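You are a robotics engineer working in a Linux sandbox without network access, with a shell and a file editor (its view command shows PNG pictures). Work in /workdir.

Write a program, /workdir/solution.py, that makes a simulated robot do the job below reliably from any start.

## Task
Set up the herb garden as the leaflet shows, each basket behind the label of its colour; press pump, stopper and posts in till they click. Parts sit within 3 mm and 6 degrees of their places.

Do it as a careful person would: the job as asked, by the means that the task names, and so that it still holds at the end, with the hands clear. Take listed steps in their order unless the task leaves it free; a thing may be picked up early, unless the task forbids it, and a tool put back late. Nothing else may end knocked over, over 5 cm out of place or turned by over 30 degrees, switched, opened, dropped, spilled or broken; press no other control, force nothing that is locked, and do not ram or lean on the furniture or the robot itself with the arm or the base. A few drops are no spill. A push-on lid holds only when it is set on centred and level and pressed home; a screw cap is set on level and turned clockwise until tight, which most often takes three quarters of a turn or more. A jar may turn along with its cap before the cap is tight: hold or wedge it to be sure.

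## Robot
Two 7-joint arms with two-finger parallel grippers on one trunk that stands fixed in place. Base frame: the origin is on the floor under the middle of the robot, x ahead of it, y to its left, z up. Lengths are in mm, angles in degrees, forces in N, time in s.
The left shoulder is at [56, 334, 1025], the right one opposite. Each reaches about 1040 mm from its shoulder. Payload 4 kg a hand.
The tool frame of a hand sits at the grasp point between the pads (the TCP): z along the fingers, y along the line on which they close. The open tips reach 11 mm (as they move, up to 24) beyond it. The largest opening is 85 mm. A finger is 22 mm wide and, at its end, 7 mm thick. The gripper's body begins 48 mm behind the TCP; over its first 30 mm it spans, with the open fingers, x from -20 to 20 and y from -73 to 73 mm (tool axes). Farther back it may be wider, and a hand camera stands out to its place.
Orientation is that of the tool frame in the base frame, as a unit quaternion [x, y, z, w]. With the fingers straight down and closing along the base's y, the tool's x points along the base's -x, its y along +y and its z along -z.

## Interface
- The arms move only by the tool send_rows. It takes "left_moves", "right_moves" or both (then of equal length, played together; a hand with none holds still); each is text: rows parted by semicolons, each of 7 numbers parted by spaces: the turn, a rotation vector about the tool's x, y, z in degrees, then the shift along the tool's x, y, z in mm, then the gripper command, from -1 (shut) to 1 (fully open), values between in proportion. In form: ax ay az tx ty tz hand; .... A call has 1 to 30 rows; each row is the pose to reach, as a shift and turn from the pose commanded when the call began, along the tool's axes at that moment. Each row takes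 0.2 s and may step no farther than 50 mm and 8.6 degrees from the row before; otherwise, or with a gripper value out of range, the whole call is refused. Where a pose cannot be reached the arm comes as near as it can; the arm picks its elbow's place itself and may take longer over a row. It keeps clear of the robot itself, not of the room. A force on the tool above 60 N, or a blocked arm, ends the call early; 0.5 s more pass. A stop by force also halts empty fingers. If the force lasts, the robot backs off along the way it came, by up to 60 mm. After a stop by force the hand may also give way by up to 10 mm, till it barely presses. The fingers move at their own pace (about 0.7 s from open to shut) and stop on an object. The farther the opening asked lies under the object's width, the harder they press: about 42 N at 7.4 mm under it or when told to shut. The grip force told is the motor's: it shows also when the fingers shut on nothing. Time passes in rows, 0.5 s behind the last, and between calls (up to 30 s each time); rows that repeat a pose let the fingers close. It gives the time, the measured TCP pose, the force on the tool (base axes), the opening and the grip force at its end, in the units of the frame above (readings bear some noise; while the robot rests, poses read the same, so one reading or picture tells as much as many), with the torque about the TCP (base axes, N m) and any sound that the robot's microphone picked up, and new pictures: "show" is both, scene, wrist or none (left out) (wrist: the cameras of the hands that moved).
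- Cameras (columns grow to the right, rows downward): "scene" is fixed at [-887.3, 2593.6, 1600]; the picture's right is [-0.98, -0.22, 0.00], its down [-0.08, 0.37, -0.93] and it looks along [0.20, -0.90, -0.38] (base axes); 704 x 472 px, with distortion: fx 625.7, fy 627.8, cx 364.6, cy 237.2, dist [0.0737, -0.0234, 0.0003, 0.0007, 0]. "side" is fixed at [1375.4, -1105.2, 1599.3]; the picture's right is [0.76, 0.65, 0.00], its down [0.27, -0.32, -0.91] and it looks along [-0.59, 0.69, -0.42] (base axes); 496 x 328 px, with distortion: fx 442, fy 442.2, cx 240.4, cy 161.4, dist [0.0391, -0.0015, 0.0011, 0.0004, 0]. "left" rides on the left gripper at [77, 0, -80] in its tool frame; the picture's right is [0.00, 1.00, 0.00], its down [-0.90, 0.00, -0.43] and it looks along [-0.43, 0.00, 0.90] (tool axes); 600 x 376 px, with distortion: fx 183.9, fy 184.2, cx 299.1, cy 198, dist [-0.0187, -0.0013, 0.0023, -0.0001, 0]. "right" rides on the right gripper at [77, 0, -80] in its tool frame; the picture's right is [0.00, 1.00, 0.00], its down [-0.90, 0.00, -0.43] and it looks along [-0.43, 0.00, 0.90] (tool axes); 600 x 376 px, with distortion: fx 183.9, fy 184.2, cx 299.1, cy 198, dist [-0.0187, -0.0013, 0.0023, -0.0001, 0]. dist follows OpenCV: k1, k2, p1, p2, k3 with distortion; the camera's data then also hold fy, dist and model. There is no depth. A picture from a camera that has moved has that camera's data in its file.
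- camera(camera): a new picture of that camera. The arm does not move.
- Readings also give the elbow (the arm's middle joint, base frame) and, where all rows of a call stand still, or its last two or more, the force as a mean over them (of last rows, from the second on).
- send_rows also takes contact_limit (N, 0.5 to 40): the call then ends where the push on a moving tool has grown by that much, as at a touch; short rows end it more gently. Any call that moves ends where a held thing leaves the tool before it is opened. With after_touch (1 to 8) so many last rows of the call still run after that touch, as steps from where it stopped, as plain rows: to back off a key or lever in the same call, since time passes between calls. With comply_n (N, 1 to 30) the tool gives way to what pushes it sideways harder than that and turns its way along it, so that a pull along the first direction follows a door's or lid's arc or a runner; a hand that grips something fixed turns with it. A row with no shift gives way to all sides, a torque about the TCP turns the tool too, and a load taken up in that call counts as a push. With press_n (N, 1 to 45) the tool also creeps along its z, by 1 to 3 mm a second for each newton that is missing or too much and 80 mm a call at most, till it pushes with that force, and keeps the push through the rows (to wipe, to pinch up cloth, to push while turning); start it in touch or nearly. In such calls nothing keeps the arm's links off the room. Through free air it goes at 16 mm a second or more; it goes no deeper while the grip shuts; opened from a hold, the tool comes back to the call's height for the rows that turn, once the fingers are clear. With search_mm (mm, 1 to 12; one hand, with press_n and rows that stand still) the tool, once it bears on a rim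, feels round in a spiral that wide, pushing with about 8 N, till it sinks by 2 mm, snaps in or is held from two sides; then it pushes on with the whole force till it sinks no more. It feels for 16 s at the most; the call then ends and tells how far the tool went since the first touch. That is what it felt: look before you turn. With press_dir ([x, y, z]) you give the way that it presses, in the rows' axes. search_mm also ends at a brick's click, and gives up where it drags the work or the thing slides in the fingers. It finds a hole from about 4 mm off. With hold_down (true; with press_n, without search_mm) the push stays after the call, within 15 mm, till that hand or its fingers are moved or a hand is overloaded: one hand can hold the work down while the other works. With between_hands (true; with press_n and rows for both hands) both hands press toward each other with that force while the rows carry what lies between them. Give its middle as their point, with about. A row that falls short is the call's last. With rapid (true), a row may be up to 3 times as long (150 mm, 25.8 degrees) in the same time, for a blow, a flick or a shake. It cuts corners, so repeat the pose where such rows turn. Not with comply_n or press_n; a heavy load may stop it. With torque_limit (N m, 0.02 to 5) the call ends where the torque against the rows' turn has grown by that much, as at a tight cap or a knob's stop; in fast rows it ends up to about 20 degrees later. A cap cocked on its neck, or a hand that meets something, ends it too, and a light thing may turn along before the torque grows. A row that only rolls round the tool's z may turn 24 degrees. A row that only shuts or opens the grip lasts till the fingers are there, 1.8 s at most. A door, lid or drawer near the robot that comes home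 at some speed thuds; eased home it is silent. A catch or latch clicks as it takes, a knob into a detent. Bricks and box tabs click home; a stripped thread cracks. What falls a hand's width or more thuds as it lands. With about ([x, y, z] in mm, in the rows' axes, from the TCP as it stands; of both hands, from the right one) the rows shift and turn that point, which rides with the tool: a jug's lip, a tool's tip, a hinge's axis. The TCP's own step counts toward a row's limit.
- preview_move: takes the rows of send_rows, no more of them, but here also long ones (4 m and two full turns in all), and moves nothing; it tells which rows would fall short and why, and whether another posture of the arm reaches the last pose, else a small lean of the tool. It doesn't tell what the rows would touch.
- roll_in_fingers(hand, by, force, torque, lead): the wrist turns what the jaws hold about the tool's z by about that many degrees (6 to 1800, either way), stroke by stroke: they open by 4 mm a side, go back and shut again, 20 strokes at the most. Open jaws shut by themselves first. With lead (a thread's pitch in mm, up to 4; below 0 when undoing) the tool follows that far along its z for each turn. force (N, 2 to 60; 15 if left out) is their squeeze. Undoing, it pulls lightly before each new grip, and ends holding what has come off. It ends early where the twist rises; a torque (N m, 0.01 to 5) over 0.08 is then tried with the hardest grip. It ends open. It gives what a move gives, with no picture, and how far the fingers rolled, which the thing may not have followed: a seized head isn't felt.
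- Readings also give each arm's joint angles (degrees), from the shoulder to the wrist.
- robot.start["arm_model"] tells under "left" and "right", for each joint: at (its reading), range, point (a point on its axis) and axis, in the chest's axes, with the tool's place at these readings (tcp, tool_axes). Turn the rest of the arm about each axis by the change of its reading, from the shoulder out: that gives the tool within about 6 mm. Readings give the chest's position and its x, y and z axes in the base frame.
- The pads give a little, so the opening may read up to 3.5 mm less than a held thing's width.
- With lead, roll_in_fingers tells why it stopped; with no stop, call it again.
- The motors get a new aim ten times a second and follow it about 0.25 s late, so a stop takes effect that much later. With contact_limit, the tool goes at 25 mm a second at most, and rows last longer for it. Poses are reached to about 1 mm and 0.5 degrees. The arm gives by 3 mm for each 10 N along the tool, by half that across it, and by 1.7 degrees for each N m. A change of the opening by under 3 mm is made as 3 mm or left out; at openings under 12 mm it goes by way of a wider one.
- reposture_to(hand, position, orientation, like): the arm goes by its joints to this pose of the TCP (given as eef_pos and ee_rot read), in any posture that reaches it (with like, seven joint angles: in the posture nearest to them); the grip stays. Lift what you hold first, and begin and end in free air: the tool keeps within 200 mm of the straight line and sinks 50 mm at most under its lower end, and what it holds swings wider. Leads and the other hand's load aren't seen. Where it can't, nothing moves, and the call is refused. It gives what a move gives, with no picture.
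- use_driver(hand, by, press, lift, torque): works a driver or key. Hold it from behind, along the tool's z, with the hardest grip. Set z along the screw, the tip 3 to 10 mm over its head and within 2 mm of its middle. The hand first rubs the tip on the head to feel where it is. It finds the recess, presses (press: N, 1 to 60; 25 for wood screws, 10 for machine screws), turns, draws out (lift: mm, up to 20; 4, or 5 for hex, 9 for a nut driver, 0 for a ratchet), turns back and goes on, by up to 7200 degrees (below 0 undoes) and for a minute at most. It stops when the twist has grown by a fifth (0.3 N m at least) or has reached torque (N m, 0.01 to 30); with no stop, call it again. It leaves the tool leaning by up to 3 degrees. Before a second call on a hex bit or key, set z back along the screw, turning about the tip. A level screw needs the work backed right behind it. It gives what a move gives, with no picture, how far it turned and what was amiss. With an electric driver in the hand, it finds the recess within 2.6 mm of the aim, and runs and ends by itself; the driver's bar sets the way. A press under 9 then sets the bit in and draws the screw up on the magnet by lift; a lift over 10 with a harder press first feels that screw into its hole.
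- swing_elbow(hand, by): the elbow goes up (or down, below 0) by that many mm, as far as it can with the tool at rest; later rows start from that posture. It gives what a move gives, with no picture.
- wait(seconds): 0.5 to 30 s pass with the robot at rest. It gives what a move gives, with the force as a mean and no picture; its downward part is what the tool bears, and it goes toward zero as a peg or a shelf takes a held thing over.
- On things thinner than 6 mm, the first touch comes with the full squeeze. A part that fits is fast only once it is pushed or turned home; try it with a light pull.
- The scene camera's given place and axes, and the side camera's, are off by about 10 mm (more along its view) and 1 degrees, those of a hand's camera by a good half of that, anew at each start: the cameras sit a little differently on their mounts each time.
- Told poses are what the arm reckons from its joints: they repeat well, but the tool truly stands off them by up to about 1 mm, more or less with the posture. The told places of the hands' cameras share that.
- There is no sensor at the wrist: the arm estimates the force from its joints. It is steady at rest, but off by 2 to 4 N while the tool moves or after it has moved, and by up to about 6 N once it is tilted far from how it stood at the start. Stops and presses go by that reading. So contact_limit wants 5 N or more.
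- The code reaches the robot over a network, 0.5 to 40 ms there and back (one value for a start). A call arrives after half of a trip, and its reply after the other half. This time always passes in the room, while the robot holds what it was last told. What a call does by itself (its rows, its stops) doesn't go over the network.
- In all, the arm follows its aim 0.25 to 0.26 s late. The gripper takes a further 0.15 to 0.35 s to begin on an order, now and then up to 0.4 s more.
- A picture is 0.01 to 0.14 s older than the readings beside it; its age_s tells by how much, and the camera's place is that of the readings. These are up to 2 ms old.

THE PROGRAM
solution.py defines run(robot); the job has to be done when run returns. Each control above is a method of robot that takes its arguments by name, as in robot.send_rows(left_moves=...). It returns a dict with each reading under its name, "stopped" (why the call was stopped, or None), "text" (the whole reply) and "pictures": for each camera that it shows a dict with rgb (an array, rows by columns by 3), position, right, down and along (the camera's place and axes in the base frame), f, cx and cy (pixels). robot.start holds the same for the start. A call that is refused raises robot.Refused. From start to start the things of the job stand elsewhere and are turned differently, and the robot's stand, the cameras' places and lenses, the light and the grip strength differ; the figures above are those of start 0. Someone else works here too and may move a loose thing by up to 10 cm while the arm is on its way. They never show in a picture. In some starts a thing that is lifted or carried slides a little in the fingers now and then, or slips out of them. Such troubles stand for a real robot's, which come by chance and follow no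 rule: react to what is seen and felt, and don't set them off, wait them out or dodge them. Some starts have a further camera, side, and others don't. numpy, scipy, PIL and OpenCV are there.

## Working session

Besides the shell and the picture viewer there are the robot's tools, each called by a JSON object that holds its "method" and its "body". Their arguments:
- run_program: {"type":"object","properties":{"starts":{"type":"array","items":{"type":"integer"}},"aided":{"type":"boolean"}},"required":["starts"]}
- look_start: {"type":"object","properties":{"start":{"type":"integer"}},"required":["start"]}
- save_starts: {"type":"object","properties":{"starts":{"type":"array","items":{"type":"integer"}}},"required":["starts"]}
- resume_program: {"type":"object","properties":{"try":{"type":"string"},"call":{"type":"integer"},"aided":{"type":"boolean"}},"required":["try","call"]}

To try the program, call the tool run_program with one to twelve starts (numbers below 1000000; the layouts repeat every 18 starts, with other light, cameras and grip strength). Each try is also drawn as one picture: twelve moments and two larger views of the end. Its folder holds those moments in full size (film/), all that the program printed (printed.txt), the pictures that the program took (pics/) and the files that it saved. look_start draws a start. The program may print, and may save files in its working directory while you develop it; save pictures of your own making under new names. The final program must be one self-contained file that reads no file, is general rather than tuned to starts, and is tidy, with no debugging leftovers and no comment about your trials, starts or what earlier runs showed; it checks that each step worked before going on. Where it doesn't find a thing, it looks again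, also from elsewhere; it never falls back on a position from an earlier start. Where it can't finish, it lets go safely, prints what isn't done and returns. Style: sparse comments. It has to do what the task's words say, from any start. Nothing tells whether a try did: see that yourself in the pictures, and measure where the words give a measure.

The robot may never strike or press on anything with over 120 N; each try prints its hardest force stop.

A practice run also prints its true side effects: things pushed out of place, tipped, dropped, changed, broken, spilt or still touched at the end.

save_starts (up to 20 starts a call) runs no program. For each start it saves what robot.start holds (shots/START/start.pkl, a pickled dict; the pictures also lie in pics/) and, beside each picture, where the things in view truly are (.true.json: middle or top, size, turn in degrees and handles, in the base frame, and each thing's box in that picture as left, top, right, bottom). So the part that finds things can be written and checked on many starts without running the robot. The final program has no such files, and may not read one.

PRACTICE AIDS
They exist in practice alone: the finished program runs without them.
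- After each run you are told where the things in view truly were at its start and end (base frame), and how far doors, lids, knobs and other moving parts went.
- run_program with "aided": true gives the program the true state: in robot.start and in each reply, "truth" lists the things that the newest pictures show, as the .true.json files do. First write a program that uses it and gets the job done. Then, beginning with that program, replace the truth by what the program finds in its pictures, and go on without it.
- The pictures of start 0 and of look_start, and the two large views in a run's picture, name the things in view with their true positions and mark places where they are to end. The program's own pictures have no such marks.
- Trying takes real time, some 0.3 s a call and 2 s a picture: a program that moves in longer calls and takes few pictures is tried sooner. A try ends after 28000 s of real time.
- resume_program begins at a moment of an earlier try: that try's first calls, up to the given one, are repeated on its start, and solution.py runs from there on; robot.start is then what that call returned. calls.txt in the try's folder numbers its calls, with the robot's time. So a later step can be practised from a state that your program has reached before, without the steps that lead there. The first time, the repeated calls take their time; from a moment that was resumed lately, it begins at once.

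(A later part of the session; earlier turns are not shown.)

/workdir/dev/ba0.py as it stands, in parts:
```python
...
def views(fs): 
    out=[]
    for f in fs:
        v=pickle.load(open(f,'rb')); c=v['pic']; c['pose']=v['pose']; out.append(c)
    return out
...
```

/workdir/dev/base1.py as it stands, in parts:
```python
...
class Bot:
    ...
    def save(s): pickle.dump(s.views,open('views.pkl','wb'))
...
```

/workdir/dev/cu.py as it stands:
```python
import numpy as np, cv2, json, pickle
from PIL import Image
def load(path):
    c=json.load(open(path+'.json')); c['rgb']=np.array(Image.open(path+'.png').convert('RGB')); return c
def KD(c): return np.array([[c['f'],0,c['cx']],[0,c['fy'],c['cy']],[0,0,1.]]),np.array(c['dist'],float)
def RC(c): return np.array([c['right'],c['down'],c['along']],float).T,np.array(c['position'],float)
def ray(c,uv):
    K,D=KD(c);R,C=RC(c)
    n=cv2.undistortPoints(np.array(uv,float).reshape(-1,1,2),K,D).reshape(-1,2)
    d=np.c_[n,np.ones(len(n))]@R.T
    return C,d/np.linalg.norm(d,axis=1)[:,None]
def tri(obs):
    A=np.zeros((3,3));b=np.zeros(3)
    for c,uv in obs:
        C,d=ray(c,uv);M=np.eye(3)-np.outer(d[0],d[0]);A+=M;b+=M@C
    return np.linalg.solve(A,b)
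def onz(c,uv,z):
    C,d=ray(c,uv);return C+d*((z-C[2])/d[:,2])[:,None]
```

```bash
cd /workdir; cat > dev/ba.py <<'E'
import sys;sys.path.insert(0,'dev')
from cu import *
from scipy.spatial.transform import Rotation as Rot
from scipy.optimize import least_squares
import itertools
MOUNT=Rot.from_euler('xyz',[-25.5,0,90],degrees=True).as_matrix(); CAM=np.array([77.,0,-80])
def tool(c):
    R,C=RC(c);R=Rot.from_matrix(R).as_matrix();Rt=R@MOUNT.T;return C-Rt@CAM,Rt
def cam(c,x):
    p,R=tool(c);return p+R@(CAM+x[:3]),R@Rot.from_rotvec(np.radians(x[3:6])).as_matrix()@MOUNT
def feats(c):
    g=cv2.cvtColor(c['rgb'],cv2.COLOR_RGB2GRAY)
    m=np.full(g.shape,255,np.uint8);m[225:]=0
    k,d=cv2.SIFT_create(contrastThreshold=0.015,enable_precise_upscale=True).detectAndCompute(g,m)
    d=np.sqrt(d/d.sum(1,keepdims=True))
    uv=np.array([q.pt for q in k]);K,D=KD(c)
    n=cv2.undistortPoints(uv.reshape(-1,1,2),K,D).reshape(-1,2);n=np.c_[n,np.ones(len(n))]
    return n,d,np.array([q.size for q in k])
def calib(vs,verbose=False):
    F=[feats(c) for c in vs];pairs=[]
    for i,j in itertools.combinations(range(len(vs)),2):
        S=F[i][1]@F[j][1].T;o=np.argsort(-S,1);a=np.arange(len(S))
        d1=np.sqrt(np.maximum(2-2*S[a,o[:,0]],0));d2=np.sqrt(2-2*S[a,o[:,1]])
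        ok=(d1<0.8*d2)&(S.argmax(0)[o[:,0]]==a)&(F[i][2]<12)
        pairs.append((i,j,F[i][0][ok],F[j][0][o[ok,0]]))
    def res(x):
        cs=[cam(c,x) for c in vs];out=[]
        for i,j,a,b in pairs:
            t=cs[j][0]-cs[i][0];da=a@cs[i][1].T;db=b@cs[j][1].T
            na=np.cross(t,da);nb=np.cross(t,db)
            e=(na*db).sum(1);ga=(nb@cs[i][1])[:,:2];gb=(na@cs[j][1])[:,:2]
            out.append(184*e/np.sqrt((ga**2).sum(1)+(gb**2).sum(1)))
        return np.concatenate(out)
    x=np.zeros(6)
    for s in(3,1,0.3):
        r=least_squares(res,x,loss='cauchy',f_scale=s);x=r.x
    e=res(x);inl=abs(e)<0.8
    cov=np.linalg.inv(r.jac.T@r.jac)*0.3**2
    return x,inl.sum(),np.median(abs(e[inl])),np.sqrt(np.diag(cov))
if __name__=='__main__':
    out={}
    for s in(0,1,3,4,7,8,11,13,15,17):
        V=pickle.load(open(f'runs/009_start{s}/views.pkl','rb'))
        for h in('left','right'):
            x,n,m,sd=calib([c for c in V if c['hand']==h]);out[s,h]=x
            print(s,h,x.round(2),n,round(m,2),sd.round(2))
    pickle.dump(out,open('tmp/ba.pkl','wb'))
    print(np.mean(list(out.values()),0).round(2),np.std(list(out.values()),0).round(2))
E
time python3 dev/ba.py
```

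```text
0 left [10.92 -1.86 -7.3  -0.19  0.26 -0.39] 1136 0.19 [0.24 0.19 0.24 0.02 0.03 0.01]
0 right [ 0.94  2.36 -4.32  0.49  0.61  0.23] 867 0.21 [0.31 0.25 0.36 0.02 0.03 0.01]
1 left [-4.69 -4.86  6.97  0.1  -0.19 -0.08] 500 0.22 [0.33 0.27 0.36 0.03 0.04 0.02]
1 right [ 4.54  6.44 -3.21  0.39  0.38  0.3 ] 773 0.23 [0.41 0.13 0.44 0.02 0.03 0.01]
3 left [-8.26  2.19 -0.07  0.22 -0.08  0.13] 712 0.21 [0.31 0.23 0.29 0.02 0.04 0.01]
3 right [-4.02 -1.27 -5.6  -0.04 -0.15 -0.01] 621 0.23 [0.38 0.31 0.41 0.03 0.04 0.02]
4 left [-6.04 -2.53 -0.56 -0.25  0.23  0.17] 922 0.2 [0.25 0.18 0.25 0.02 0.03 0.01]
4 right [-6.64  3.6   0.6   0.1  -0.08 -0.57] 690 0.21 [0.41 0.29 0.41 0.03 0.03 0.01]
7 left [-1.78  5.52  3.7   0.06  0.25  0.29] 748 0.2 [0.4  0.23 0.36 0.03 0.04 0.01]
7 right [-4.25  2.81  9.11 -0.12 -0.46 -0.11] 490 0.22 [0.43 0.33 0.39 0.03 0.05 0.02]
8 left [-1.04 -1.16 -4.66  0.14  1.07 -0.25] 1229 0.23 [0.24 0.18 0.24 0.02 0.03 0.01]
8 right [-9.74 -1.75 16.43 -0.73 -0.55  0.19] 535 0.22 [0.34 0.24 0.4  0.03 0.04 0.01]
11 left [-0.98  3.59 -6.55 -0.31  0.12 -0.47] 1114 0.24 [0.28 0.21 0.25 0.02 0.04 0.01]
11 right [-2.59  5.44  9.92  0.18 -0.39 -0.03] 492 0.25 [0.4  0.26 0.39 0.03 0.06 0.02]
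13 left [ 1.67  1.74 -5.59 -0.57  0.5  -0.22] 1095 0.22 [0.24 0.18 0.25 0.02 0.03 0.01]
13 right [-4.38 -1.4  -2.09 -0.04  0.78  0.44] 699 0.21 [0.41 0.31 0.41 0.03 0.03 0.01]
15 left [-4.49 -2.44 -0.82  0.42  0.58 -0.07] 1016 0.23 [0.3  0.21 0.26 0.02 0.04 0.01]
15 right [ 3.67  5.97 -4.98  0.07 -0.39 -0.52] 687 0.2 [0.32 0.23 0.29 0.02 0.04 0.01]
17 left [  3.59  -4.7  -12.35  -0.26  -0.08   0.28] 874 0.26 [0.36 0.25 0.31 0.03 0.04 0.01]
17 right [-7.19  3.09  2.16 -0.12  0.6   0.41] 612 0.24 [0.39 0.27 0.42 0.03 0.04 0.02]
[-2.04  1.04 -0.46 -0.02  0.15 -0.01] [4.95 3.48 6.73 0.3  0.44 0.3 ]
real	0m27.442s
user	0m25.591s
sys	0m1.176s
```

```bash
cd /workdir; cat > tmp/f.py <<'E'
import sys;sys.path.insert(0,'dev')
from cu import *
V=pickle.load(open('runs/009_start13/views.pkl','rb'))
vs=[c for c in V if c['hand']=='left']
im=np.array([c['rgb'] for c in vs]).astype(float)
m=(np.sort(im,0)[-4:].mean(0)/255)**0.6*255
x0,y0,S=60,215,4
a=cv2.resize(m[y0:,x0:540].astype(np.uint8),None,fx=S,fy=S,interpolation=cv2.INTER_CUBIC)
for x in range(60,540,20): cv2.putText(a,str(x),((x-x0)*S+2,12),0,0.4,(255,0,0));cv2.line(a,((x-x0)*S+2,14),((x-x0)*S+2,24),(255,0,0))
for y in range(220,376,20): cv2.putText(a,str(y),(0,(y-y0)*S+2),0,0.4,(255,0,0));cv2.line(a,(0,(y-y0)*S+2),(40,(y-y0)*S+2),(255,0,0))
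Image.fromarray(a).save('tmp/a.png')
E
python3 tmp/f.py
```

```text
(no output)
```

View /workdir/tmp/a.png

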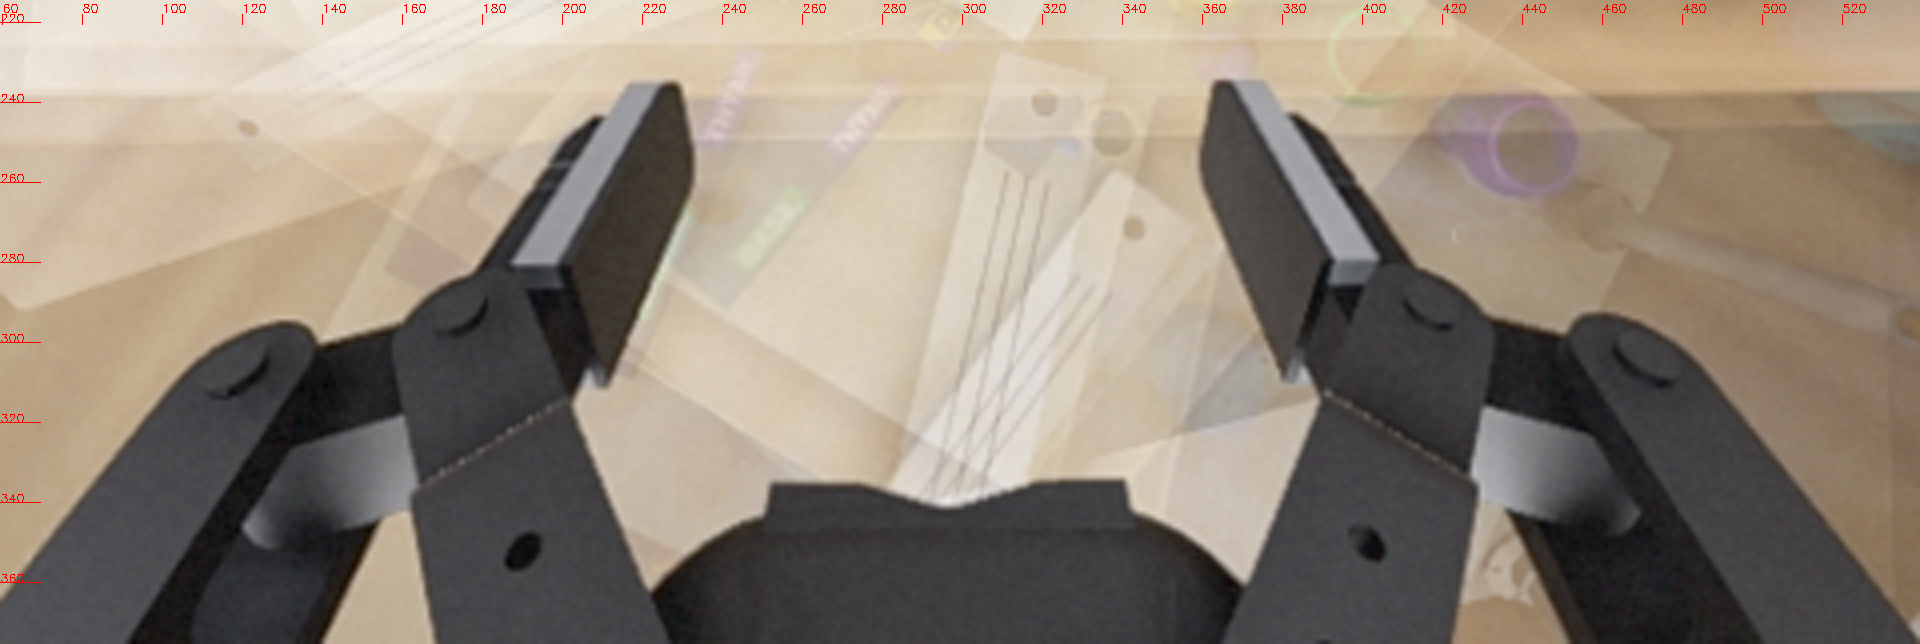

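```bash
cd /workdir; cat > dev/fing.py <<'E'
import sys;sys.path.insert(0,'dev')
from ba import *
from scipy.ndimage import map_coordinates,gaussian_filter1d
BA=pickle.load(open('tmp/ba.pkl','rb'))
IM={}
for s in(0,1,3,4,7,8,11,13,15,17):
    V=pickle.load(open(f'runs/009_start{s}/views.pkl','rb'))
    for h in('left','right'):
        IM[s,h]=np.array([c['rgb'][...,0] for c in V if c['hand']==h]).astype(float)
c0=V[0];K,D=KD(c0)
def camx(x): return CAM+x[:3],Rot.from_rotvec(np.radians(x[3:6])).as_matrix()@MOUNT
def proj(x,P):
    C,R=camx(x);q=(P-C)@R;a,b=q[...,0]/q[...,2],q[...,1]/q[...,2];r=a*a+b*b;k=1+D[0]*r+D[1]*r*r
    return np.stack([K[0,0]*(a*k+2*D[2]*a*b+D[3]*(r+2*a*a))+K[0,2],K[1,1]*(b*k+D[2]*(r+2*b*b)+2*D[3]*a*b)+K[1,2]],-1)
def back(x,uv):
    C,R=camx(x);n=cv2.undistortPoints(np.array(uv,float).reshape(-1,1,2),K,D).reshape(-1,2);return C,np.c_[n,np.ones(len(n))]@R.T
# segments run clockwise round the dark shape
SEG=[((218,235.3),(227,235.3)),((229.8,239),(232.3,251)),((231,264),(213,307)),((181,279),(202,249)),((204,318),(220,357)),((168.3,372),(163.5,342)),((62,361),(101,312)),((141,300),(157,296)),((254,335.5),(272,335.5)),((152,348),(138,373))]
t=np.linspace(0,1,10)[:,None]
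def pts(L,mir):
    P=L[0]+(L[1]-L[0])*t
    return P[::-1]*[1,-1,1] if mir else P
def meas(key,x,P,r):
    uv=proj(x,P);d=np.gradient(uv,axis=0);d/=np.linalg.norm(d,axis=1)[:,None];n=np.c_[d[:,1],-d[:,0]]
    o=np.arange(-r-3,r+3.01,0.25);g=uv[:,None]+n[:,None]*o[None,:,None]
    im=np.sort(IM[key],0)[-4:].mean(0) if key not in C_ else C_[key];C_[key]=im
    v=map_coordinates(im,[g[...,1],g[...,0]],order=1,mode='nearest');dv=gaussian_filter1d(v,3,axis=1,order=1)[:,12:-12]*4;o=o[12:-12]
    k=np.clip(dv.argmax(1),1,len(o)-2);a=np.arange(len(k));y0,y1,y2=dv[a,k-1],dv[a,k],dv[a,k+1]
    off=o[k]+0.25*np.clip(0.5*(y0-y2)/(y0-2*y1+y2-1e-9),-1,1)
    ok=(y1>12)&(uv[:,1]<373)&(uv[:,0]>2)&(uv[:,0]<597)
    return uv+n*off[:,None],n,y1*ok,off
C_={}
if __name__=='__main__':
    ref=BA[13,'left'];Ls=[]
    for sg in SEG:
        C,d=back(ref,sg);best=[]
        for z0 in range(40,135,3):
            for dz in range(-36,37,6):
                L=C+d*np.array([z0,z0+dz])[:,None]
                if z0+dz<35: continue
                sc=0
                for k in BA:
                    uv=proj(BA[k],pts(L,0));dd=uv[-1]-uv[0];n=np.array([dd[1],-dd[0]])/np.linalg.norm(dd)
                    if k not in C_: C_[k]=np.sort(IM[k],0)[-4:].mean(0)
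                    f=lambda q:map_coordinates(C_[k],[q[:,1],q[:,0]],order=1,mode='nearest')
                    sc+=(f(uv+1.5*n)-f(uv-1.5*n)).mean()
                best.append((sc,L))
        Ls.append(max(best,key=lambda b:b[0])[1])
    Ls=np.array(Ls);keys=list(BA);X=np.array([np.r_[BA[k],0] for k in keys]);X0=X.copy()
    for it in range(4):
        M=[[[meas(k,X[i],pts(L,m),3 if it<2 else 1.5) for m in(0,1)] for L in Ls] for i,k in enumerate(keys)]
        Q=np.array([[[m[0] for m in l] for l in k] for k in M]);N=np.array([[[m[1] for m in l] for l in k] for k in M]);W=np.array([[[m[2]>0 for m in l] for l in k] for k in M])
        L0=Ls.copy();T=L0[:,1]-L0[:,0];T/=np.linalg.norm(T,axis=1)[:,None]
        def res(v,parts=False):
            L=v[:Ls.size].reshape(Ls.shape);Xv=v[Ls.size:].reshape(X.shape)
            P=np.array([[pts(l,m) for m in(0,1)] for l in L])
            e=np.array([((proj(x,P)-Q[i])*N[i]).sum(-1)+x[6] for i,x in enumerate(Xv)])*W
            if parts: return e
            return np.r_[e.ravel()/0.5,((Xv-X0)/[.5,.5,.5,.05,.05,.03,.5]).ravel(),((L-L0)*T[:,None]).sum(-1).ravel()*3,(L-L0).ravel()*.02]
        r=least_squares(res,np.r_[Ls.ravel(),X.ravel()],loss='soft_l1',max_nfev=8)
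        Ls=r.x[:Ls.size].reshape(Ls.shape);X=r.x[Ls.size:].reshape(X.shape);e=res(r.x,True)
        print(it,np.sqrt((e**2).sum((0,2,3))/W.sum((0,2,3))).round(2))
    np.set_printoptions(suppress=True,linewidth=150)
    print(Ls.reshape(-1,6).round(1))
    P=np.array([[pts(l,m) for m in(0,1)] for l in Ls]);dd=[]
    for i,k in enumerate(keys):
        r=least_squares(lambda x:((((proj(x,P)-Q[i])*N[i]).sum(-1)+x[6])*W[i]).ravel(),X[i],loss='soft_l1',f_scale=.3)
        # error of BA at the TCP, tool axes
        C,R=camx(r.x);C2,R2=camx(X0[i]);dt=C2+R2@R.T@(-C)
        dd.append(np.r_[r.x-X0[i],dt]);print(k,dd[-1].round(2))
    print(np.std(dd,0).round(2));pickle.dump((Ls,X,keys),open('tmp/fing.pkl','wb'))
E
time python3 dev/fing.py
```

```text
0 [0.94 0.52 0.47 0.81 1.09 1.2  0.63 0.79 0.51 0.83]
1 [0.81 0.42 0.58 0.82 1.07 1.51 0.51 1.02 0.44 0.75]
2 [0.49 0.2  0.21 0.2  1.01 0.33 0.19 0.36 0.32 0.39]
3 [0.49 0.16 0.38 0.49 0.82 0.6  0.21 0.31 0.35 0.53]
[[  7.5 -56.7  11.4  10.2 -46.    7.8]
 [  6.9 -42.3   9.8  -1.5 -42.3  10. ]
 [-10.8 -42.5 -11.   -8.7 -41.3 -36.7]
 [  7.9 -55.7 -33.5   6.9 -55.7 -18.9]
 [ -1.9 -35.4 -41.7   6.  -21.4 -58.1]
 [ 10.5 -42.6 -53.9  10.4 -53.3 -40.2]
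 [ 12.6 -69.7 -65.4  12.5 -71.4 -52.3]
 [  7.1 -69.2 -34.8   7.2 -61.7 -32.2]
 [ 10.8 -12.  -49.2  10.7  -6.3 -49.4]
 [  7.6 -48.6 -44.2 -25.3 -69.2 -51.4]]
(0, 'left') [-0.54 -2.21  0.97 -0.47 -0.05 -0.63 -0.06  0.59  0.53 -0.86]
(0, 'right') [-0.2  -0.4   0.11  0.08  0.   -0.03 -0.13  0.2   0.48 -0.12]
(1, 'left') [ 0.14  0.56 -0.38  0.14  0.14  0.1   0.05 -0.31 -0.26  0.19]
(1, 'right') [-0.17 -1.19 -0.03 -0.08  0.04 -0.09  0.02  0.12  0.94 -0.03]
(3, 'left') [ 0.78 -1.34 -0.29 -0.23 -0.02 -0.13 -0.01 -0.75  0.86  0.31]
(3, 'right') [ 0.49 -1.5  -0.62 -0.46  0.09 -0.37  0.17 -0.64  0.33  0.52]
(4, 'left') [ 0.18  0.85  0.22  0.31  0.    0.59 -0.27 -0.16  0.32 -0.24]
(4, 'right') [-0.75 -1.82  0.37 -0.65  0.05 -0.53 -0.07  0.7   0.28 -0.46]
(7, 'left') [-0.21 -1.87  0.29 -0.4   0.19 -0.5   0.03 -0.    0.68 -0.57]
(7, 'right') [-0.1  -0.16 -0.14 -0.09  0.01 -0.16  0.15  0.11 -0.15  0.13]
(8, 'left') [-0.11 -1.19  0.78 -0.08  0.01 -0.3  -0.15  0.08  0.66 -0.78]
(8, 'right') [-0.02 -0.15  1.18 -0.05 -0.18 -0.08  0.15  0.21  0.   -0.97]
(11, 'left') [ 0.2   0.69 -0.69  0.3  -0.05  0.6  -0.15 -0.17  0.57  0.77]
(11, 'right') [-0.21 -0.93 -0.04 -0.19 -0.1  -0.28  0.17  0.36  0.33  0.15]
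(13, 'left') [ 0.34 -1.89 -0.36 -0.21  0.06 -0.11  0.06 -0.44  1.41  0.28]
(13, 'right') [ 1.97 -1.61 -0.43 -0.13 -0.15 -0.11  0.17 -1.75  1.28  0.63]
(15, 'left') [ 0.41 -0.69 -0.3   0.05  0.03  0.25 -0.05 -0.44  1.09  0.26]
(15, 'right') [-0.09  0.13  0.2   0.22 -0.13  0.19  0.11  0.27  0.47  0.01]
(17, 'left') [-2.06 -1.22  0.63 -0.27  0.06 -0.55 -0.06  1.92  0.04 -0.68]
(17, 'right') [ 0.39 -1.21 -1.25 -0.37 -0.02 -0.7  -0.04 -0.33 -0.15  1.26]
[0.73 0.9  0.58 0.26 0.09 0.36 0.12 0.69 0.46 0.57]
real	0m16.873s
user	0m17.019s
sys	0m0.412s
```

```bash
cd /workdir; cat > dev/fing2.py <<'E'
import sys;sys.path.insert(0,'dev')
from fing import *
ref=BA[13,'left'];Ls=[];keys=list(BA)
for k in BA: C_[k]=np.sort(IM[k],0)[-4:].mean(0)
SEG[5]=((168.3,372),(163.5,342));del SEG[9];del SEG[5]
for j,sg in enumerate(SEG):
    C,d=back(ref,sg);best=[]
    if j==1: Ls.append(C+d*((-42.6-C[1])/d[:,1])[:,None]);continue
    for x in np.arange(-20,22,.5):
        L=C+d*((x-C[0])/d[:,0])[:,None];sc=0
        for k in BA:
          for m in(0,1):
            uv=proj(BA[k],pts(L,m));dd=uv[-1]-uv[0];n=np.array([dd[1],-dd[0]])/np.linalg.norm(dd)
            f=lambda q:map_coordinates(C_[k],[q[:,1],q[:,0]],order=1,mode='nearest')
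            sc+=(f(uv+1.5*n)-f(uv-1.5*n)).mean()
        best.append((sc,L))
    Ls.append(max(best,key=lambda b:b[0])[1])
Ls=np.array(Ls);X=np.array([np.r_[BA[k],0] for k in keys]);X0=X.copy()
np.set_printoptions(suppress=True,linewidth=150)
for it in range(5):
    M=[[[meas(k,X[i],pts(L,m),3 if it<2 else 1.5) for m in(0,1)] for L in Ls] for i,k in enumerate(keys)]
    Q=np.array([[[m[0] for m in l] for l in k] for k in M]);N=np.array([[[m[1] for m in l] for l in k] for k in M]);W=np.array([[[m[2]>0 for m in l] for l in k] for k in M])
    L0=Ls.copy();T=L0[:,1]-L0[:,0];T/=np.linalg.norm(T,axis=1)[:,None]
    def res(v,parts=False):
        L=v[:Ls.size].reshape(Ls.shape);Xv=v[Ls.size:].reshape(X.shape)
        P=np.array([[pts(l,m) for m in(0,1)] for l in L])
        e=np.array([((proj(x,P)-Q[i])*N[i]).sum(-1)+x[6] for i,x in enumerate(Xv)])*W
        if parts: return e
        fl=(L[:,0,0]-L[:,1,0]);fl[1]=L[1,0,1]-L[1,1,1]
        return np.r_[e.ravel()/0.3,((Xv-X0)/[.6,.6,.6,.05,.05,.03,.3]).ravel(),((L-L0)*T[:,None]).sum(-1).ravel()*3,fl*10]
    r=least_squares(res,np.r_[Ls.ravel(),X.ravel()],loss='soft_l1',max_nfev=10)
    Ls=r.x[:Ls.size].reshape(Ls.shape);X=r.x[Ls.size:].reshape(X.shape);e=res(r.x,True)
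    print(it,np.sqrt((e**2).sum((0,2,3))/W.sum((0,2,3))).round(2))
print(Ls.reshape(-1,6).round(2))
P=np.array([[pts(l,m) for m in(0,1)] for l in Ls]);dd=[]
for i,k in enumerate(keys):
    f=lambda x:((((proj(x,P)-Q[i])*N[i]).sum(-1)+x[6])*W[i]).ravel()
    r=least_squares(f,X[i],loss='soft_l1',f_scale=.3)
    r2=least_squares(lambda y:f(np.r_[y[:3],X0[i,3:6],y[3]]),np.r_[X[i,:3],0],loss='soft_l1',f_scale=.3)
    dd.append(np.r_[r.x-X0[i],r2.x[:3]-X0[i,:3]]);print(k,dd[-1].round(2))
print(np.std(dd,0).round(2));pickle.dump((Ls,X,keys),open('tmp/fing.pkl','wb'))
E
time python3 dev/fing2.py
```

```text
0 [0.92 0.59 0.62 0.87 1.32 0.42 0.85 0.49]
1 [0.73 0.67 0.64 0.74 1.08 0.24 1.17 0.42]
2 [0.45 0.41 0.33 0.32 0.79 0.18 0.45 0.31]
3 [0.34 0.3  0.42 0.42 0.63 0.19 0.33 0.34]
4 [0.45 0.47 0.42 0.52 0.54 0.17 0.35 0.34]
[[ 13.49 -49.12   3.89  13.51 -43.35   3.78]
 [  2.6  -40.46   7.35  -7.27 -40.44   3.37]
 [ -6.54 -40.35 -10.55  -6.52 -40.64 -34.89]
 [ 10.22 -53.52 -35.29  10.23 -53.2  -18.37]
 [  3.85 -35.81 -40.9    3.89 -24.79 -53.81]
 [ 14.75 -67.82 -63.06  14.76 -69.55 -49.74]
 [ 10.5  -66.46 -36.84  10.5  -60.39 -34.75]
 [ 13.63 -11.91 -50.23  13.62  -6.21 -50.44]]
(0, 'left') [-0.86 -2.37  1.66 -0.51 -0.17 -0.75 -0.06 -0.89 -0.36  1.38]
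(0, 'right') [-0.11 -0.42  0.49  0.09 -0.04 -0.01 -0.28 -0.13 -0.48  0.44]
(1, 'left') [ 0.45  0.9  -0.31  0.17  0.05  0.17  0.14  0.45  0.46 -0.24]
(1, 'right') [-0.22 -0.91  0.45  0.02 -0.03  0.11  0.13 -0.23 -1.15  0.41]
(3, 'left') [ 1.12 -1.44 -0.04 -0.23  0.01 -0.16 -0.03  1.13 -0.97 -0.02]
(3, 'right') [ 0.71 -1.72 -0.29 -0.54  0.16 -0.47  0.1   0.8  -0.31 -0.11]
(4, 'left') [ 0.49  0.89  0.43  0.3   0.    0.57 -0.37  0.46 -0.4   0.45]
(4, 'right') [-0.35 -1.99  0.57 -0.62  0.04 -0.54 -0.08 -0.38 -0.44  0.66]
(7, 'left') [ 0.01 -1.98  0.44 -0.36  0.1  -0.44  0.06 -0.01 -0.83  0.59]
(7, 'right') [ 0.08  0.62 -0.33  0.18  0.04  0.2   0.18  0.15  0.11 -0.34]
(8, 'left') [ 0.03 -1.1   1.15 -0.06 -0.03 -0.3  -0.32  0.06 -0.48  1.09]
(8, 'right') [ 0.46  0.29  0.46  0.07 -0.1   0.1   0.08  0.39  0.07  0.38]
(11, 'left') [ 0.43  1.14 -0.11  0.5  -0.13  0.78 -0.13  0.37 -0.86 -0.25]
(11, 'right') [-0.37  0.12 -0.49  0.13  0.19  0.25  0.11 -0.17 -0.46 -0.34]
(13, 'left') [ 0.4  -1.75  0.15 -0.19  0.   -0.05 -0.04  0.4  -1.47  0.15]
(13, 'right') [ 2.2  -1.6  -0.02 -0.16 -0.22 -0.15  0.14  2.08 -1.18 -0.29]
(15, 'left') [ 0.68 -0.62 -0.04  0.04  0.02  0.23 -0.1   0.67 -1.05 -0.01]
(15, 'right') [-0.3   0.15  0.59  0.27 -0.05  0.34  0.19 -0.31 -0.79  0.51]
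(17, 'left') [-2.29 -0.03  1.36  0.05  0.19 -0.31 -0.04 -2.14  0.53  1.63]
(17, 'right') [ 0.74 -1.52 -1.07 -0.37 -0.01 -0.77 -0.03  0.67  0.26 -1.05]
[0.85 1.09 0.63 0.3  0.11 0.4  0.16 0.81 0.55 0.62]
real	0m20.661s
user	0m21.834s
sys	0m0.412s
```

```bash
cd /workdir; cat > dev/ba2.py <<'E'
import sys;sys.path.insert(0,'dev')
from ba import *
np.set_printoptions(suppress=True,linewidth=150)
BA=pickle.load(open('tmp/ba.pkl','rb'))
def calib2(vs,x0):
    F=[feats(c) for c in vs];pairs=[]
    for i,j in itertools.combinations(range(len(vs)),2):
        S=F[i][1]@F[j][1].T;o=np.argsort(-S,1);a=np.arange(len(S))
        d1=np.sqrt(np.maximum(2-2*S[a,o[:,0]],0));d2=np.sqrt(2-2*S[a,o[:,1]])
        ok=(d1<0.8*d2)&(S.argmax(0)[o[:,0]]==a)&(F[i][2]<12)
        pairs.append((i,j,F[i][0][ok],F[j][0][o[ok,0]]))
    def res(x):
        cs=[cam(c,x) for c in vs];out=[]
        def w(a):
            b=a.copy();r=(a[:,:2]**2).sum(1)[:,None];b[:,:2]=a[:,:2]*(1+x[6]/100+x[9]/100*r)+x[7:9]/184;return b
        for i,j,a,b in pairs:
            t=cs[j][0]-cs[i][0];da=w(a)@cs[i][1].T;db=w(b)@cs[j][1].T
            na=np.cross(t,da);nb=np.cross(t,db)
            e=(na*db).sum(1);ga=(nb@cs[i][1])[:,:2];gb=(na@cs[j][1])[:,:2]
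            out.append(184*e/np.sqrt((ga**2).sum(1)+(gb**2).sum(1)))
        return np.concatenate(out)
    r=least_squares(res,np.r_[x0,0,0,0,0],loss='cauchy',f_scale=.3);x=r.x
    e=res(x);inl=abs(e)<0.8
    return x,inl.sum(),np.median(abs(e[inl])),np.sqrt(np.diag(np.linalg.inv(r.jac.T@r.jac)*0.3**2))
o=[]
for s in(0,1,3,4,7,8,11,13,15,17):
    V=pickle.load(open(f'runs/009_start{s}/views.pkl','rb'))
    for h in('left','right'):
        x,n,m,sd=calib2([c for c in V if c['hand']==h],BA[s,h]);o.append(x-np.r_[BA[s,h],0,0,0,0])
        print(s,h,o[-1].round(2),n,round(m,2))
print(sd.round(2));print(np.mean(o,0).round(2),np.std(o,0).round(2))
E
time python3 dev/ba2.py
```

```text
0 left [ 0.61 -0.05 -3.5   0.04  0.11  0.01 -1.2   0.13 -0.09 -0.02] 1130 0.19
0 right [ 0.56 -2.3  -3.58 -0.    0.12 -0.01 -1.23  1.27 -0.14 -0.01] 861 0.2
1 left [ 0.76  1.17 -6.68  0.    0.15  0.02 -2.18 -0.7  -0.74 -0.03] 507 0.22
1 right [ 1.47 -4.16 -6.36 -0.05  0.21 -0.01 -2.41  2.05 -0.06 -0.04] 780 0.24
3 left [ 0.48  0.96 -6.19  0.06  0.18 -0.   -2.01 -0.35 -0.57 -0.05] 724 0.21
3 right [ 0.31  1.55 -2.96 -0.03  0.11 -0.01 -1.16 -0.84 -0.06  0.02] 627 0.25
4 left [ 0.54  0.76  0.26 -0.02  0.03  0.   -0.08 -0.51  0.47 -0.01] 920 0.2
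4 right [ 1.68 -3.75 -1.31  0.02  0.15 -0.01 -1.37  2.13  1.12 -0.02] 692 0.2
7 left [ -1.35   0.8  -10.41   0.06   0.2    0.    -3.31  -0.28  -2.41  -0.  ] 757 0.21
7 right [ 2.12 -5.32 -5.03 -0.06  0.29 -0.01 -2.42  2.84  0.85 -0.04] 486 0.21
8 left [-0.45  0.51 -6.86  0.04  0.12  0.01 -2.11 -0.16 -1.27 -0.02] 1234 0.23
8 right [-0.22 -0.12 -5.47 -0.02  0.11 -0.01 -1.93  0.05 -1.1  -0.02] 533 0.22
11 left [-1.68  2.59 -6.6  -0.07  0.09  0.01 -1.42 -1.66 -2.13 -0.02] 1106 0.23
11 right [ 2.09 -0.62 -6.65 -0.13  0.33 -0.   -2.77 -0.11  0.72 -0.01] 490 0.22
13 left [ 3.78  1.42 -3.89  0.07  0.16  0.   -2.03 -0.5   1.64 -0.09] 1110 0.23
13 right [ 0.6  -4.69 -7.57  0.08  0.25 -0.02 -2.51  2.74 -0.74 -0.02] 701 0.22
15 left [  0.22  -1.8  -10.23   0.07   0.21   0.01  -3.07   1.25  -1.53  -0.03] 1027 0.24
15 right [-0.59 -2.13 -3.91  0.05  0.05  0.01 -0.9   1.38 -1.07 -0.08] 689 0.2
17 left [ 0.35 -1.32 -3.87  0.08  0.11 -0.   -1.58  0.96 -0.07 -0.03] 877 0.25
17 right [ 1.58 -2.62 -3.26 -0.    0.1  -0.   -1.09  1.5   0.27 -0.07] 607 0.22
[0.57 0.56 1.12 0.03 0.05 0.02 0.3  0.36 0.42 0.03]
[ 0.64 -0.96 -5.2   0.01  0.15 -0.   -1.84  0.56 -0.35 -0.03] [1.23 2.24 2.59 0.06 0.07 0.01 0.78 1.25 1.03 0.03]
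real	0m36.702s
user	0m36.398s
sys	0m1.451s
```

```bash
cd /workdir; cat > dev/fing3.py <<'E'
import sys;sys.path.insert(0,'dev')
from fing import *
np.set_printoptions(suppress=True,linewidth=170)
Ls,X,keys=pickle.load(open('tmp/fing.pkl','rb'))
# straight Gauss-Newton on lines with cameras fixed, then joint
def meas2(key,x,P,r):
    uv=proj(x,P);d=np.gradient(uv,axis=0);d/=np.linalg.norm(d,axis=1)[:,None];n=np.c_[d[:,1],-d[:,0]]
    o=np.arange(-r-3,r+3.01,0.25);g=uv[:,None]+n[:,None]*o[None,:,None];offs=[];cs=[]
    for im in IM[key]:
        v=map_coordinates(im,[g[...,1],g[...,0]],order=1,mode='nearest');dv=gaussian_filter1d(v,3,axis=1,order=1)[:,12:-12]*4;oo=o[12:-12]
        k=np.clip(dv.argmax(1),1,len(oo)-2);a=np.arange(len(k));y0,y1,y2=dv[a,k-1],dv[a,k],dv[a,k+1]
        offs.append(oo[k]+0.25*np.clip(0.5*(y0-y2)/(y0-2*y1+y2-1e-9),-1,1));cs.append(y1)
    offs=np.array(offs);cs=np.array(cs);best=np.argsort(-cs,0)[:3]
    off=np.median(np.take_along_axis(offs,best,0),0);c=np.take_along_axis(cs,best,0)[1]
    ok=(c>12)&(uv[:,1]<373)&(uv[:,0]>2)&(uv[:,0]<597)
    return uv+n*off[:,None],n,c*ok,np.take_along_axis(offs,best,0).std(0)
X0=np.array([np.r_[BA[k],0] for k in keys])
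Ls=np.array([[[11,-49,11],[11,-43.5,11]],[[8,-42.6,11],[-7,-42.6,11]],[[-11,-42.6,4],[-11,-42.6,-24]]]+list(Ls[3:]),float)
Ls[3:]=CAM+(Ls[3:]-CAM)*1.053
X=X0.copy()
for it in range(6):
    M=[[[meas2(k,X[i],pts(L,m),4 if it<3 else 1.5) for m in(0,1)] for L in Ls] for i,k in enumerate(keys)]
    Q,N,W,S=[np.array([[[m[j] for m in l] for l in k] for k in M]) for j in range(4)];W=W>0
    L0=Ls.copy();T=L0[:,1]-L0[:,0];T/=np.linalg.norm(T,axis=1)[:,None]
    def res(v,parts=False):
        L=v[:Ls.size].reshape(Ls.shape);Xv=v[Ls.size:].reshape(X.shape)
        P=np.array([[pts(l,m) for m in(0,1)] for l in L])
        e=np.array([((proj(x,P)-Q[i])*N[i]).sum(-1)+x[6] for i,x in enumerate(Xv)])*W
        if parts: return e
        fl=(L[:,0,0]-L[:,1,0]);fl[1]=L[1,0,1]-L[1,1,1]
        return np.r_[e.ravel()/0.3,((Xv-X0)/[.6,.6,.6,.05,.05,.03,.3]).ravel(),((L-L0)*T[:,None]).sum(-1).ravel()*3,fl*30,(L[1:3,:,1]+42.6).ravel()*30,(L[1,0,2]-L[1,1,2])*30]
    v=np.r_[Ls.ravel(),X.ravel()]
    for _ in range(6):
        r0=res(v);J=np.array([(res(v+1e-4*np.eye(len(v))[j])-r0)/1e-4 for j in range(len(v))]).T
        w=np.ones(len(r0));w[:W.size]=1/(1+(r0[:W.size]/(3 if it<2 else 1))**2)
        v=v-np.linalg.solve((J.T*w)@J,(J.T*w)@r0)
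    Ls=v[:Ls.size].reshape(Ls.shape);X=v[Ls.size:].reshape(X.shape);e=res(v,True)
    print(it,np.array([np.median(abs(e[:,j][W[:,j]])) for j in range(len(Ls))]).round(2),np.array([np.median(S[:,j][W[:,j]]) for j in range(len(Ls))]).round(2))
print(Ls.reshape(-1,6).round(2))
print((e.sum((0,3))/W.sum((0,3))).round(2).T)
P=np.array([[pts(l,m) for m in(0,1)] for l in Ls]);dd=[]
for i,k in enumerate(keys):
    f=lambda x:((((proj(x,P)-Q[i])*N[i]).sum(-1)+x[6])*W[i]).ravel()
    r=least_squares(f,X[i],loss='cauchy',f_scale=.3)
    r2=least_squares(lambda y:f(np.r_[y[:3],X0[i,3:6],y[3]]),np.r_[X[i,:3],0],loss='cauchy',f_scale=.3)
    dd.append(np.r_[r.x-X0[i],r2.x[:3]-X0[i,:3]]);print(k,dd[-1].round(2))
print(np.mean(dd,0).round(2),np.std(dd,0).round(2));pickle.dump((Ls,X,keys),open('tmp/fing3.pkl','wb'))
E
time python3 dev/fing3.py
```

```text
0 [0.26 0.13 0.12 0.45 0.46 0.16 0.22 0.19] [0.24 0.05 0.06 0.06 0.09 0.08 0.06 0.06]
1 [0.25 0.12 0.12 0.58 0.47 0.11 0.15 0.18] [0.09 0.05 0.05 0.06 0.11 0.08 0.06 0.05]
2 [0.13 0.09 0.09 0.19 0.59 0.12 0.13 0.14] [0.08 0.05 0.06 0.06 0.11 0.07 0.06 0.06]
3 [0.13 0.1  0.09 0.09 0.53 0.13 0.11 0.14] [0.08 0.05 0.06 0.05 0.1  0.07 0.06 0.05]
4 [0.13 0.09 0.09 0.09 0.55 0.13 0.11 0.14] [0.08 0.05 0.06 0.06 0.11 0.07 0.06 0.05]
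5 [0.12 0.09 0.09 0.09 0.53 0.12 0.11 0.14] [0.08 0.05 0.06 0.06 0.11 0.07 0.06 0.05]
[[  9.87 -49.34   8.3    9.87 -43.83   8.08]
 [  7.9  -42.62  10.48  -6.93 -42.59  10.5 ]
 [-11.04 -42.61   4.07 -11.05 -42.58 -23.94]
 [  6.53 -56.22 -32.97   6.53 -56.07 -15.12]
 [ -5.34 -37.7  -39.26  -5.34 -26.26 -52.79]
 [ 11.32 -71.47 -62.38  11.32 -73.26 -48.52]
 [  6.56 -70.02 -34.51   6.56 -63.69 -32.29]
 [  9.55 -12.56 -48.62   9.55  -6.51 -48.77]]
[[-0.01  0.07  0.07 -0.12 -0.44  0.14 -0.08  0.05]
 [ 0.05 -0.01 -0.08 -0.14  0.17 -0.14  0.01  0.15]]
(0, 'left') [-0.38 -2.27  1.05 -0.48 -0.12 -0.63 -0.01 -0.42 -0.36  0.84]
(0, 'right') [-0.03  0.51 -0.02  0.31 -0.05  0.28 -0.25 -0.05 -0.39 -0.11]
(1, 'left') [ 0.14  0.66 -0.07  0.16  0.    0.16  0.16  0.11  0.21 -0.04]
(1, 'right') [-0.12 -1.04  0.04 -0.09  0.01 -0.02 -0.   -0.11 -0.9   0.05]
(3, 'left') [ 0.64 -1.11 -0.33 -0.16  0.04 -0.05  0.01  0.65 -0.86 -0.29]
(3, 'right') [ 0.48 -0.99 -0.87 -0.33  0.14 -0.16  0.09  0.58 -0.31 -0.71]
(4, 'left') [ 0.09  0.06  0.18  0.08  0.01  0.33 -0.34 -0.06 -0.53  0.28]
(4, 'right') [-0.86 -0.9   0.34 -0.37  0.1  -0.19 -0.1  -0.75 -0.09  0.43]
(7, 'left') [-0.15 -0.89  0.67 -0.14 -0.04 -0.11  0.07 -0.21 -0.52  0.64]
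(7, 'right') [-0.23  0.51 -0.05  0.11  0.04  0.1   0.18 -0.18  0.21 -0.02]
(8, 'left') [ 0.06 -1.88  0.78 -0.26 -0.13 -0.52 -0.22 -0.04 -0.57  0.64]
(8, 'right') [-0.19  0.46  1.14  0.12 -0.01  0.2   0.15 -0.2  -0.01  1.14]
(11, 'left') [ 0.24 -0.19 -0.86  0.06 -0.03  0.27 -0.22  0.16 -0.75 -0.83]
(11, 'right') [-0.26 -0.82  0.06 -0.17 -0.08 -0.23  0.21 -0.39 -0.22  0.02]
(13, 'left') [ 0.58 -1.45 -0.35 -0.11 -0.09  0.04  0.07  0.54 -1.42 -0.47]
(13, 'right') [ 2.06 -2.89 -0.28 -0.51 -0.3  -0.51  0.18  1.86 -1.3  -0.66]
(15, 'left') [ 0.39 -1.26 -0.3  -0.12  0.01  0.09 -0.06  0.45 -1.29 -0.34]
(15, 'right') [-0.25 -0.21  0.09  0.09 -0.02  0.12  0.14 -0.24 -0.56  0.06]
(17, 'left') [-2.28  0.52  0.4   0.25  0.21 -0.05 -0.03 -2.09  0.33  0.71]
(17, 'right') [ 0.28 -0.75 -1.27 -0.23  0.01 -0.52 -0.04  0.26  0.54 -1.25]
[ 0.01 -0.7   0.02 -0.09 -0.01 -0.07 -0.   -0.01 -0.44  0.  ] [0.77 0.97 0.6  0.23 0.1  0.28 0.16 0.72 0.54 0.6 ]
real	0m12.249s
user	0m13.143s
sys	0m0.322s
```

```bash
cd /workdir
cat > dev/meas.py <<'E'
import sys;sys.path.insert(0,'dev')
from ba import *
import glob
Ls,X,keys=pickle.load(open('tmp/fing3.pkl','rb'));CAL=dict(zip(keys,X))
def pr(c,x,P):
    C,R=cam(c,x);K,D=KD(c);q=(P-C)@R;a,b=q[...,0]/q[...,2],q[...,1]/q[...,2];r=a*a+b*b;k=1+D[0]*r+D[1]*r*r
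    return np.stack([K[0,0]*(a*k+2*D[2]*a*b+D[3]*(r+2*a*a))+K[0,2],K[1,1]*(b*k+D[2]*(r+2*b*b)+2*D[3]*a*b)+K[1,2]],-1)
def plane(c,x,o,u,v,ur,vr,S=5,grid=10,gam=1):
    """picture of the plane o+a*u+b*v; a right, b up"""
    a=np.arange(ur[0],ur[1],1/S);b=np.arange(vr[1],vr[0],-1/S)
    P=np.array(o)+a[None,:,None]*np.array(u)+b[:,None,None]*np.array(v)
    uv=pr(c,x,P).astype(np.float32);im=cv2.remap(c['rgb'],uv[...,0],uv[...,1],cv2.INTER_CUBIC);im=((im/255)**gam*255).astype(np.uint8)
    ov=im.copy()
    for g in range(int(np.ceil(ur[0]/grid))*grid,int(ur[1]),grid):
        i=int(round((g-ur[0])*S));cv2.line(ov,(i,0),(i,9999),(255,0,0));cv2.putText(im,str(g),(i+1,10),0,.35,(0,0,255));cv2.putText(ov,str(g),(i+1,10),0,.35,(0,0,255))
    for g in range(int(np.ceil(vr[0]/grid))*grid,int(vr[1]),grid):
        i=int(round((vr[1]-g)*S));cv2.line(ov,(0,i),(9999,i),(255,0,0));cv2.putText(im,str(g),(1,i-1),0,.35,(0,0,255));cv2.putText(ov,str(g),(1,i-1),0,.35,(0,0,255))
    return cv2.addWeighted(im,.65,ov,.35,0)
def v0(run,i): return pickle.load(open(f'runs/{run}/v{i:03d}.pkl','rb'))['pic']
def stack(ims,out,ax=0):
    if ax==0:
        w=max(i.shape[1] for i in ims);ims=[np.pad(i,((0,4),(0,w-i.shape[1]),(0,0))) for i in ims]
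    else:
        w=max(i.shape[0] for i in ims);ims=[np.pad(i,((0,w-i.shape[0]),(0,4),(0,0))) for i in ims]
    im=np.concatenate(ims,ax)
    if out: Image.fromarray(im).save(out)
    return im
E
python3 -c "
import sys;sys.path.insert(0,'dev')
from meas import *
x=CAL[0,'left'];U=[0,-1,0];Vv=[1,0,0]
a=plane(v0('003_start0',5),x,[754,135,797],U,Vv,(-145,145),(-62,62),6)
b=plane(v0('003_start0',5),x,[754,135,735],U,Vv,(-40,40),(-10,55),8)
b2=plane(v0('003_start0',6),x,[754,135,735],U,Vv,(-40,40),(-10,55),8)
stack([a,stack([b,b2],None,1)],'tmp/a.png')
"
```

```text
(no output)
```

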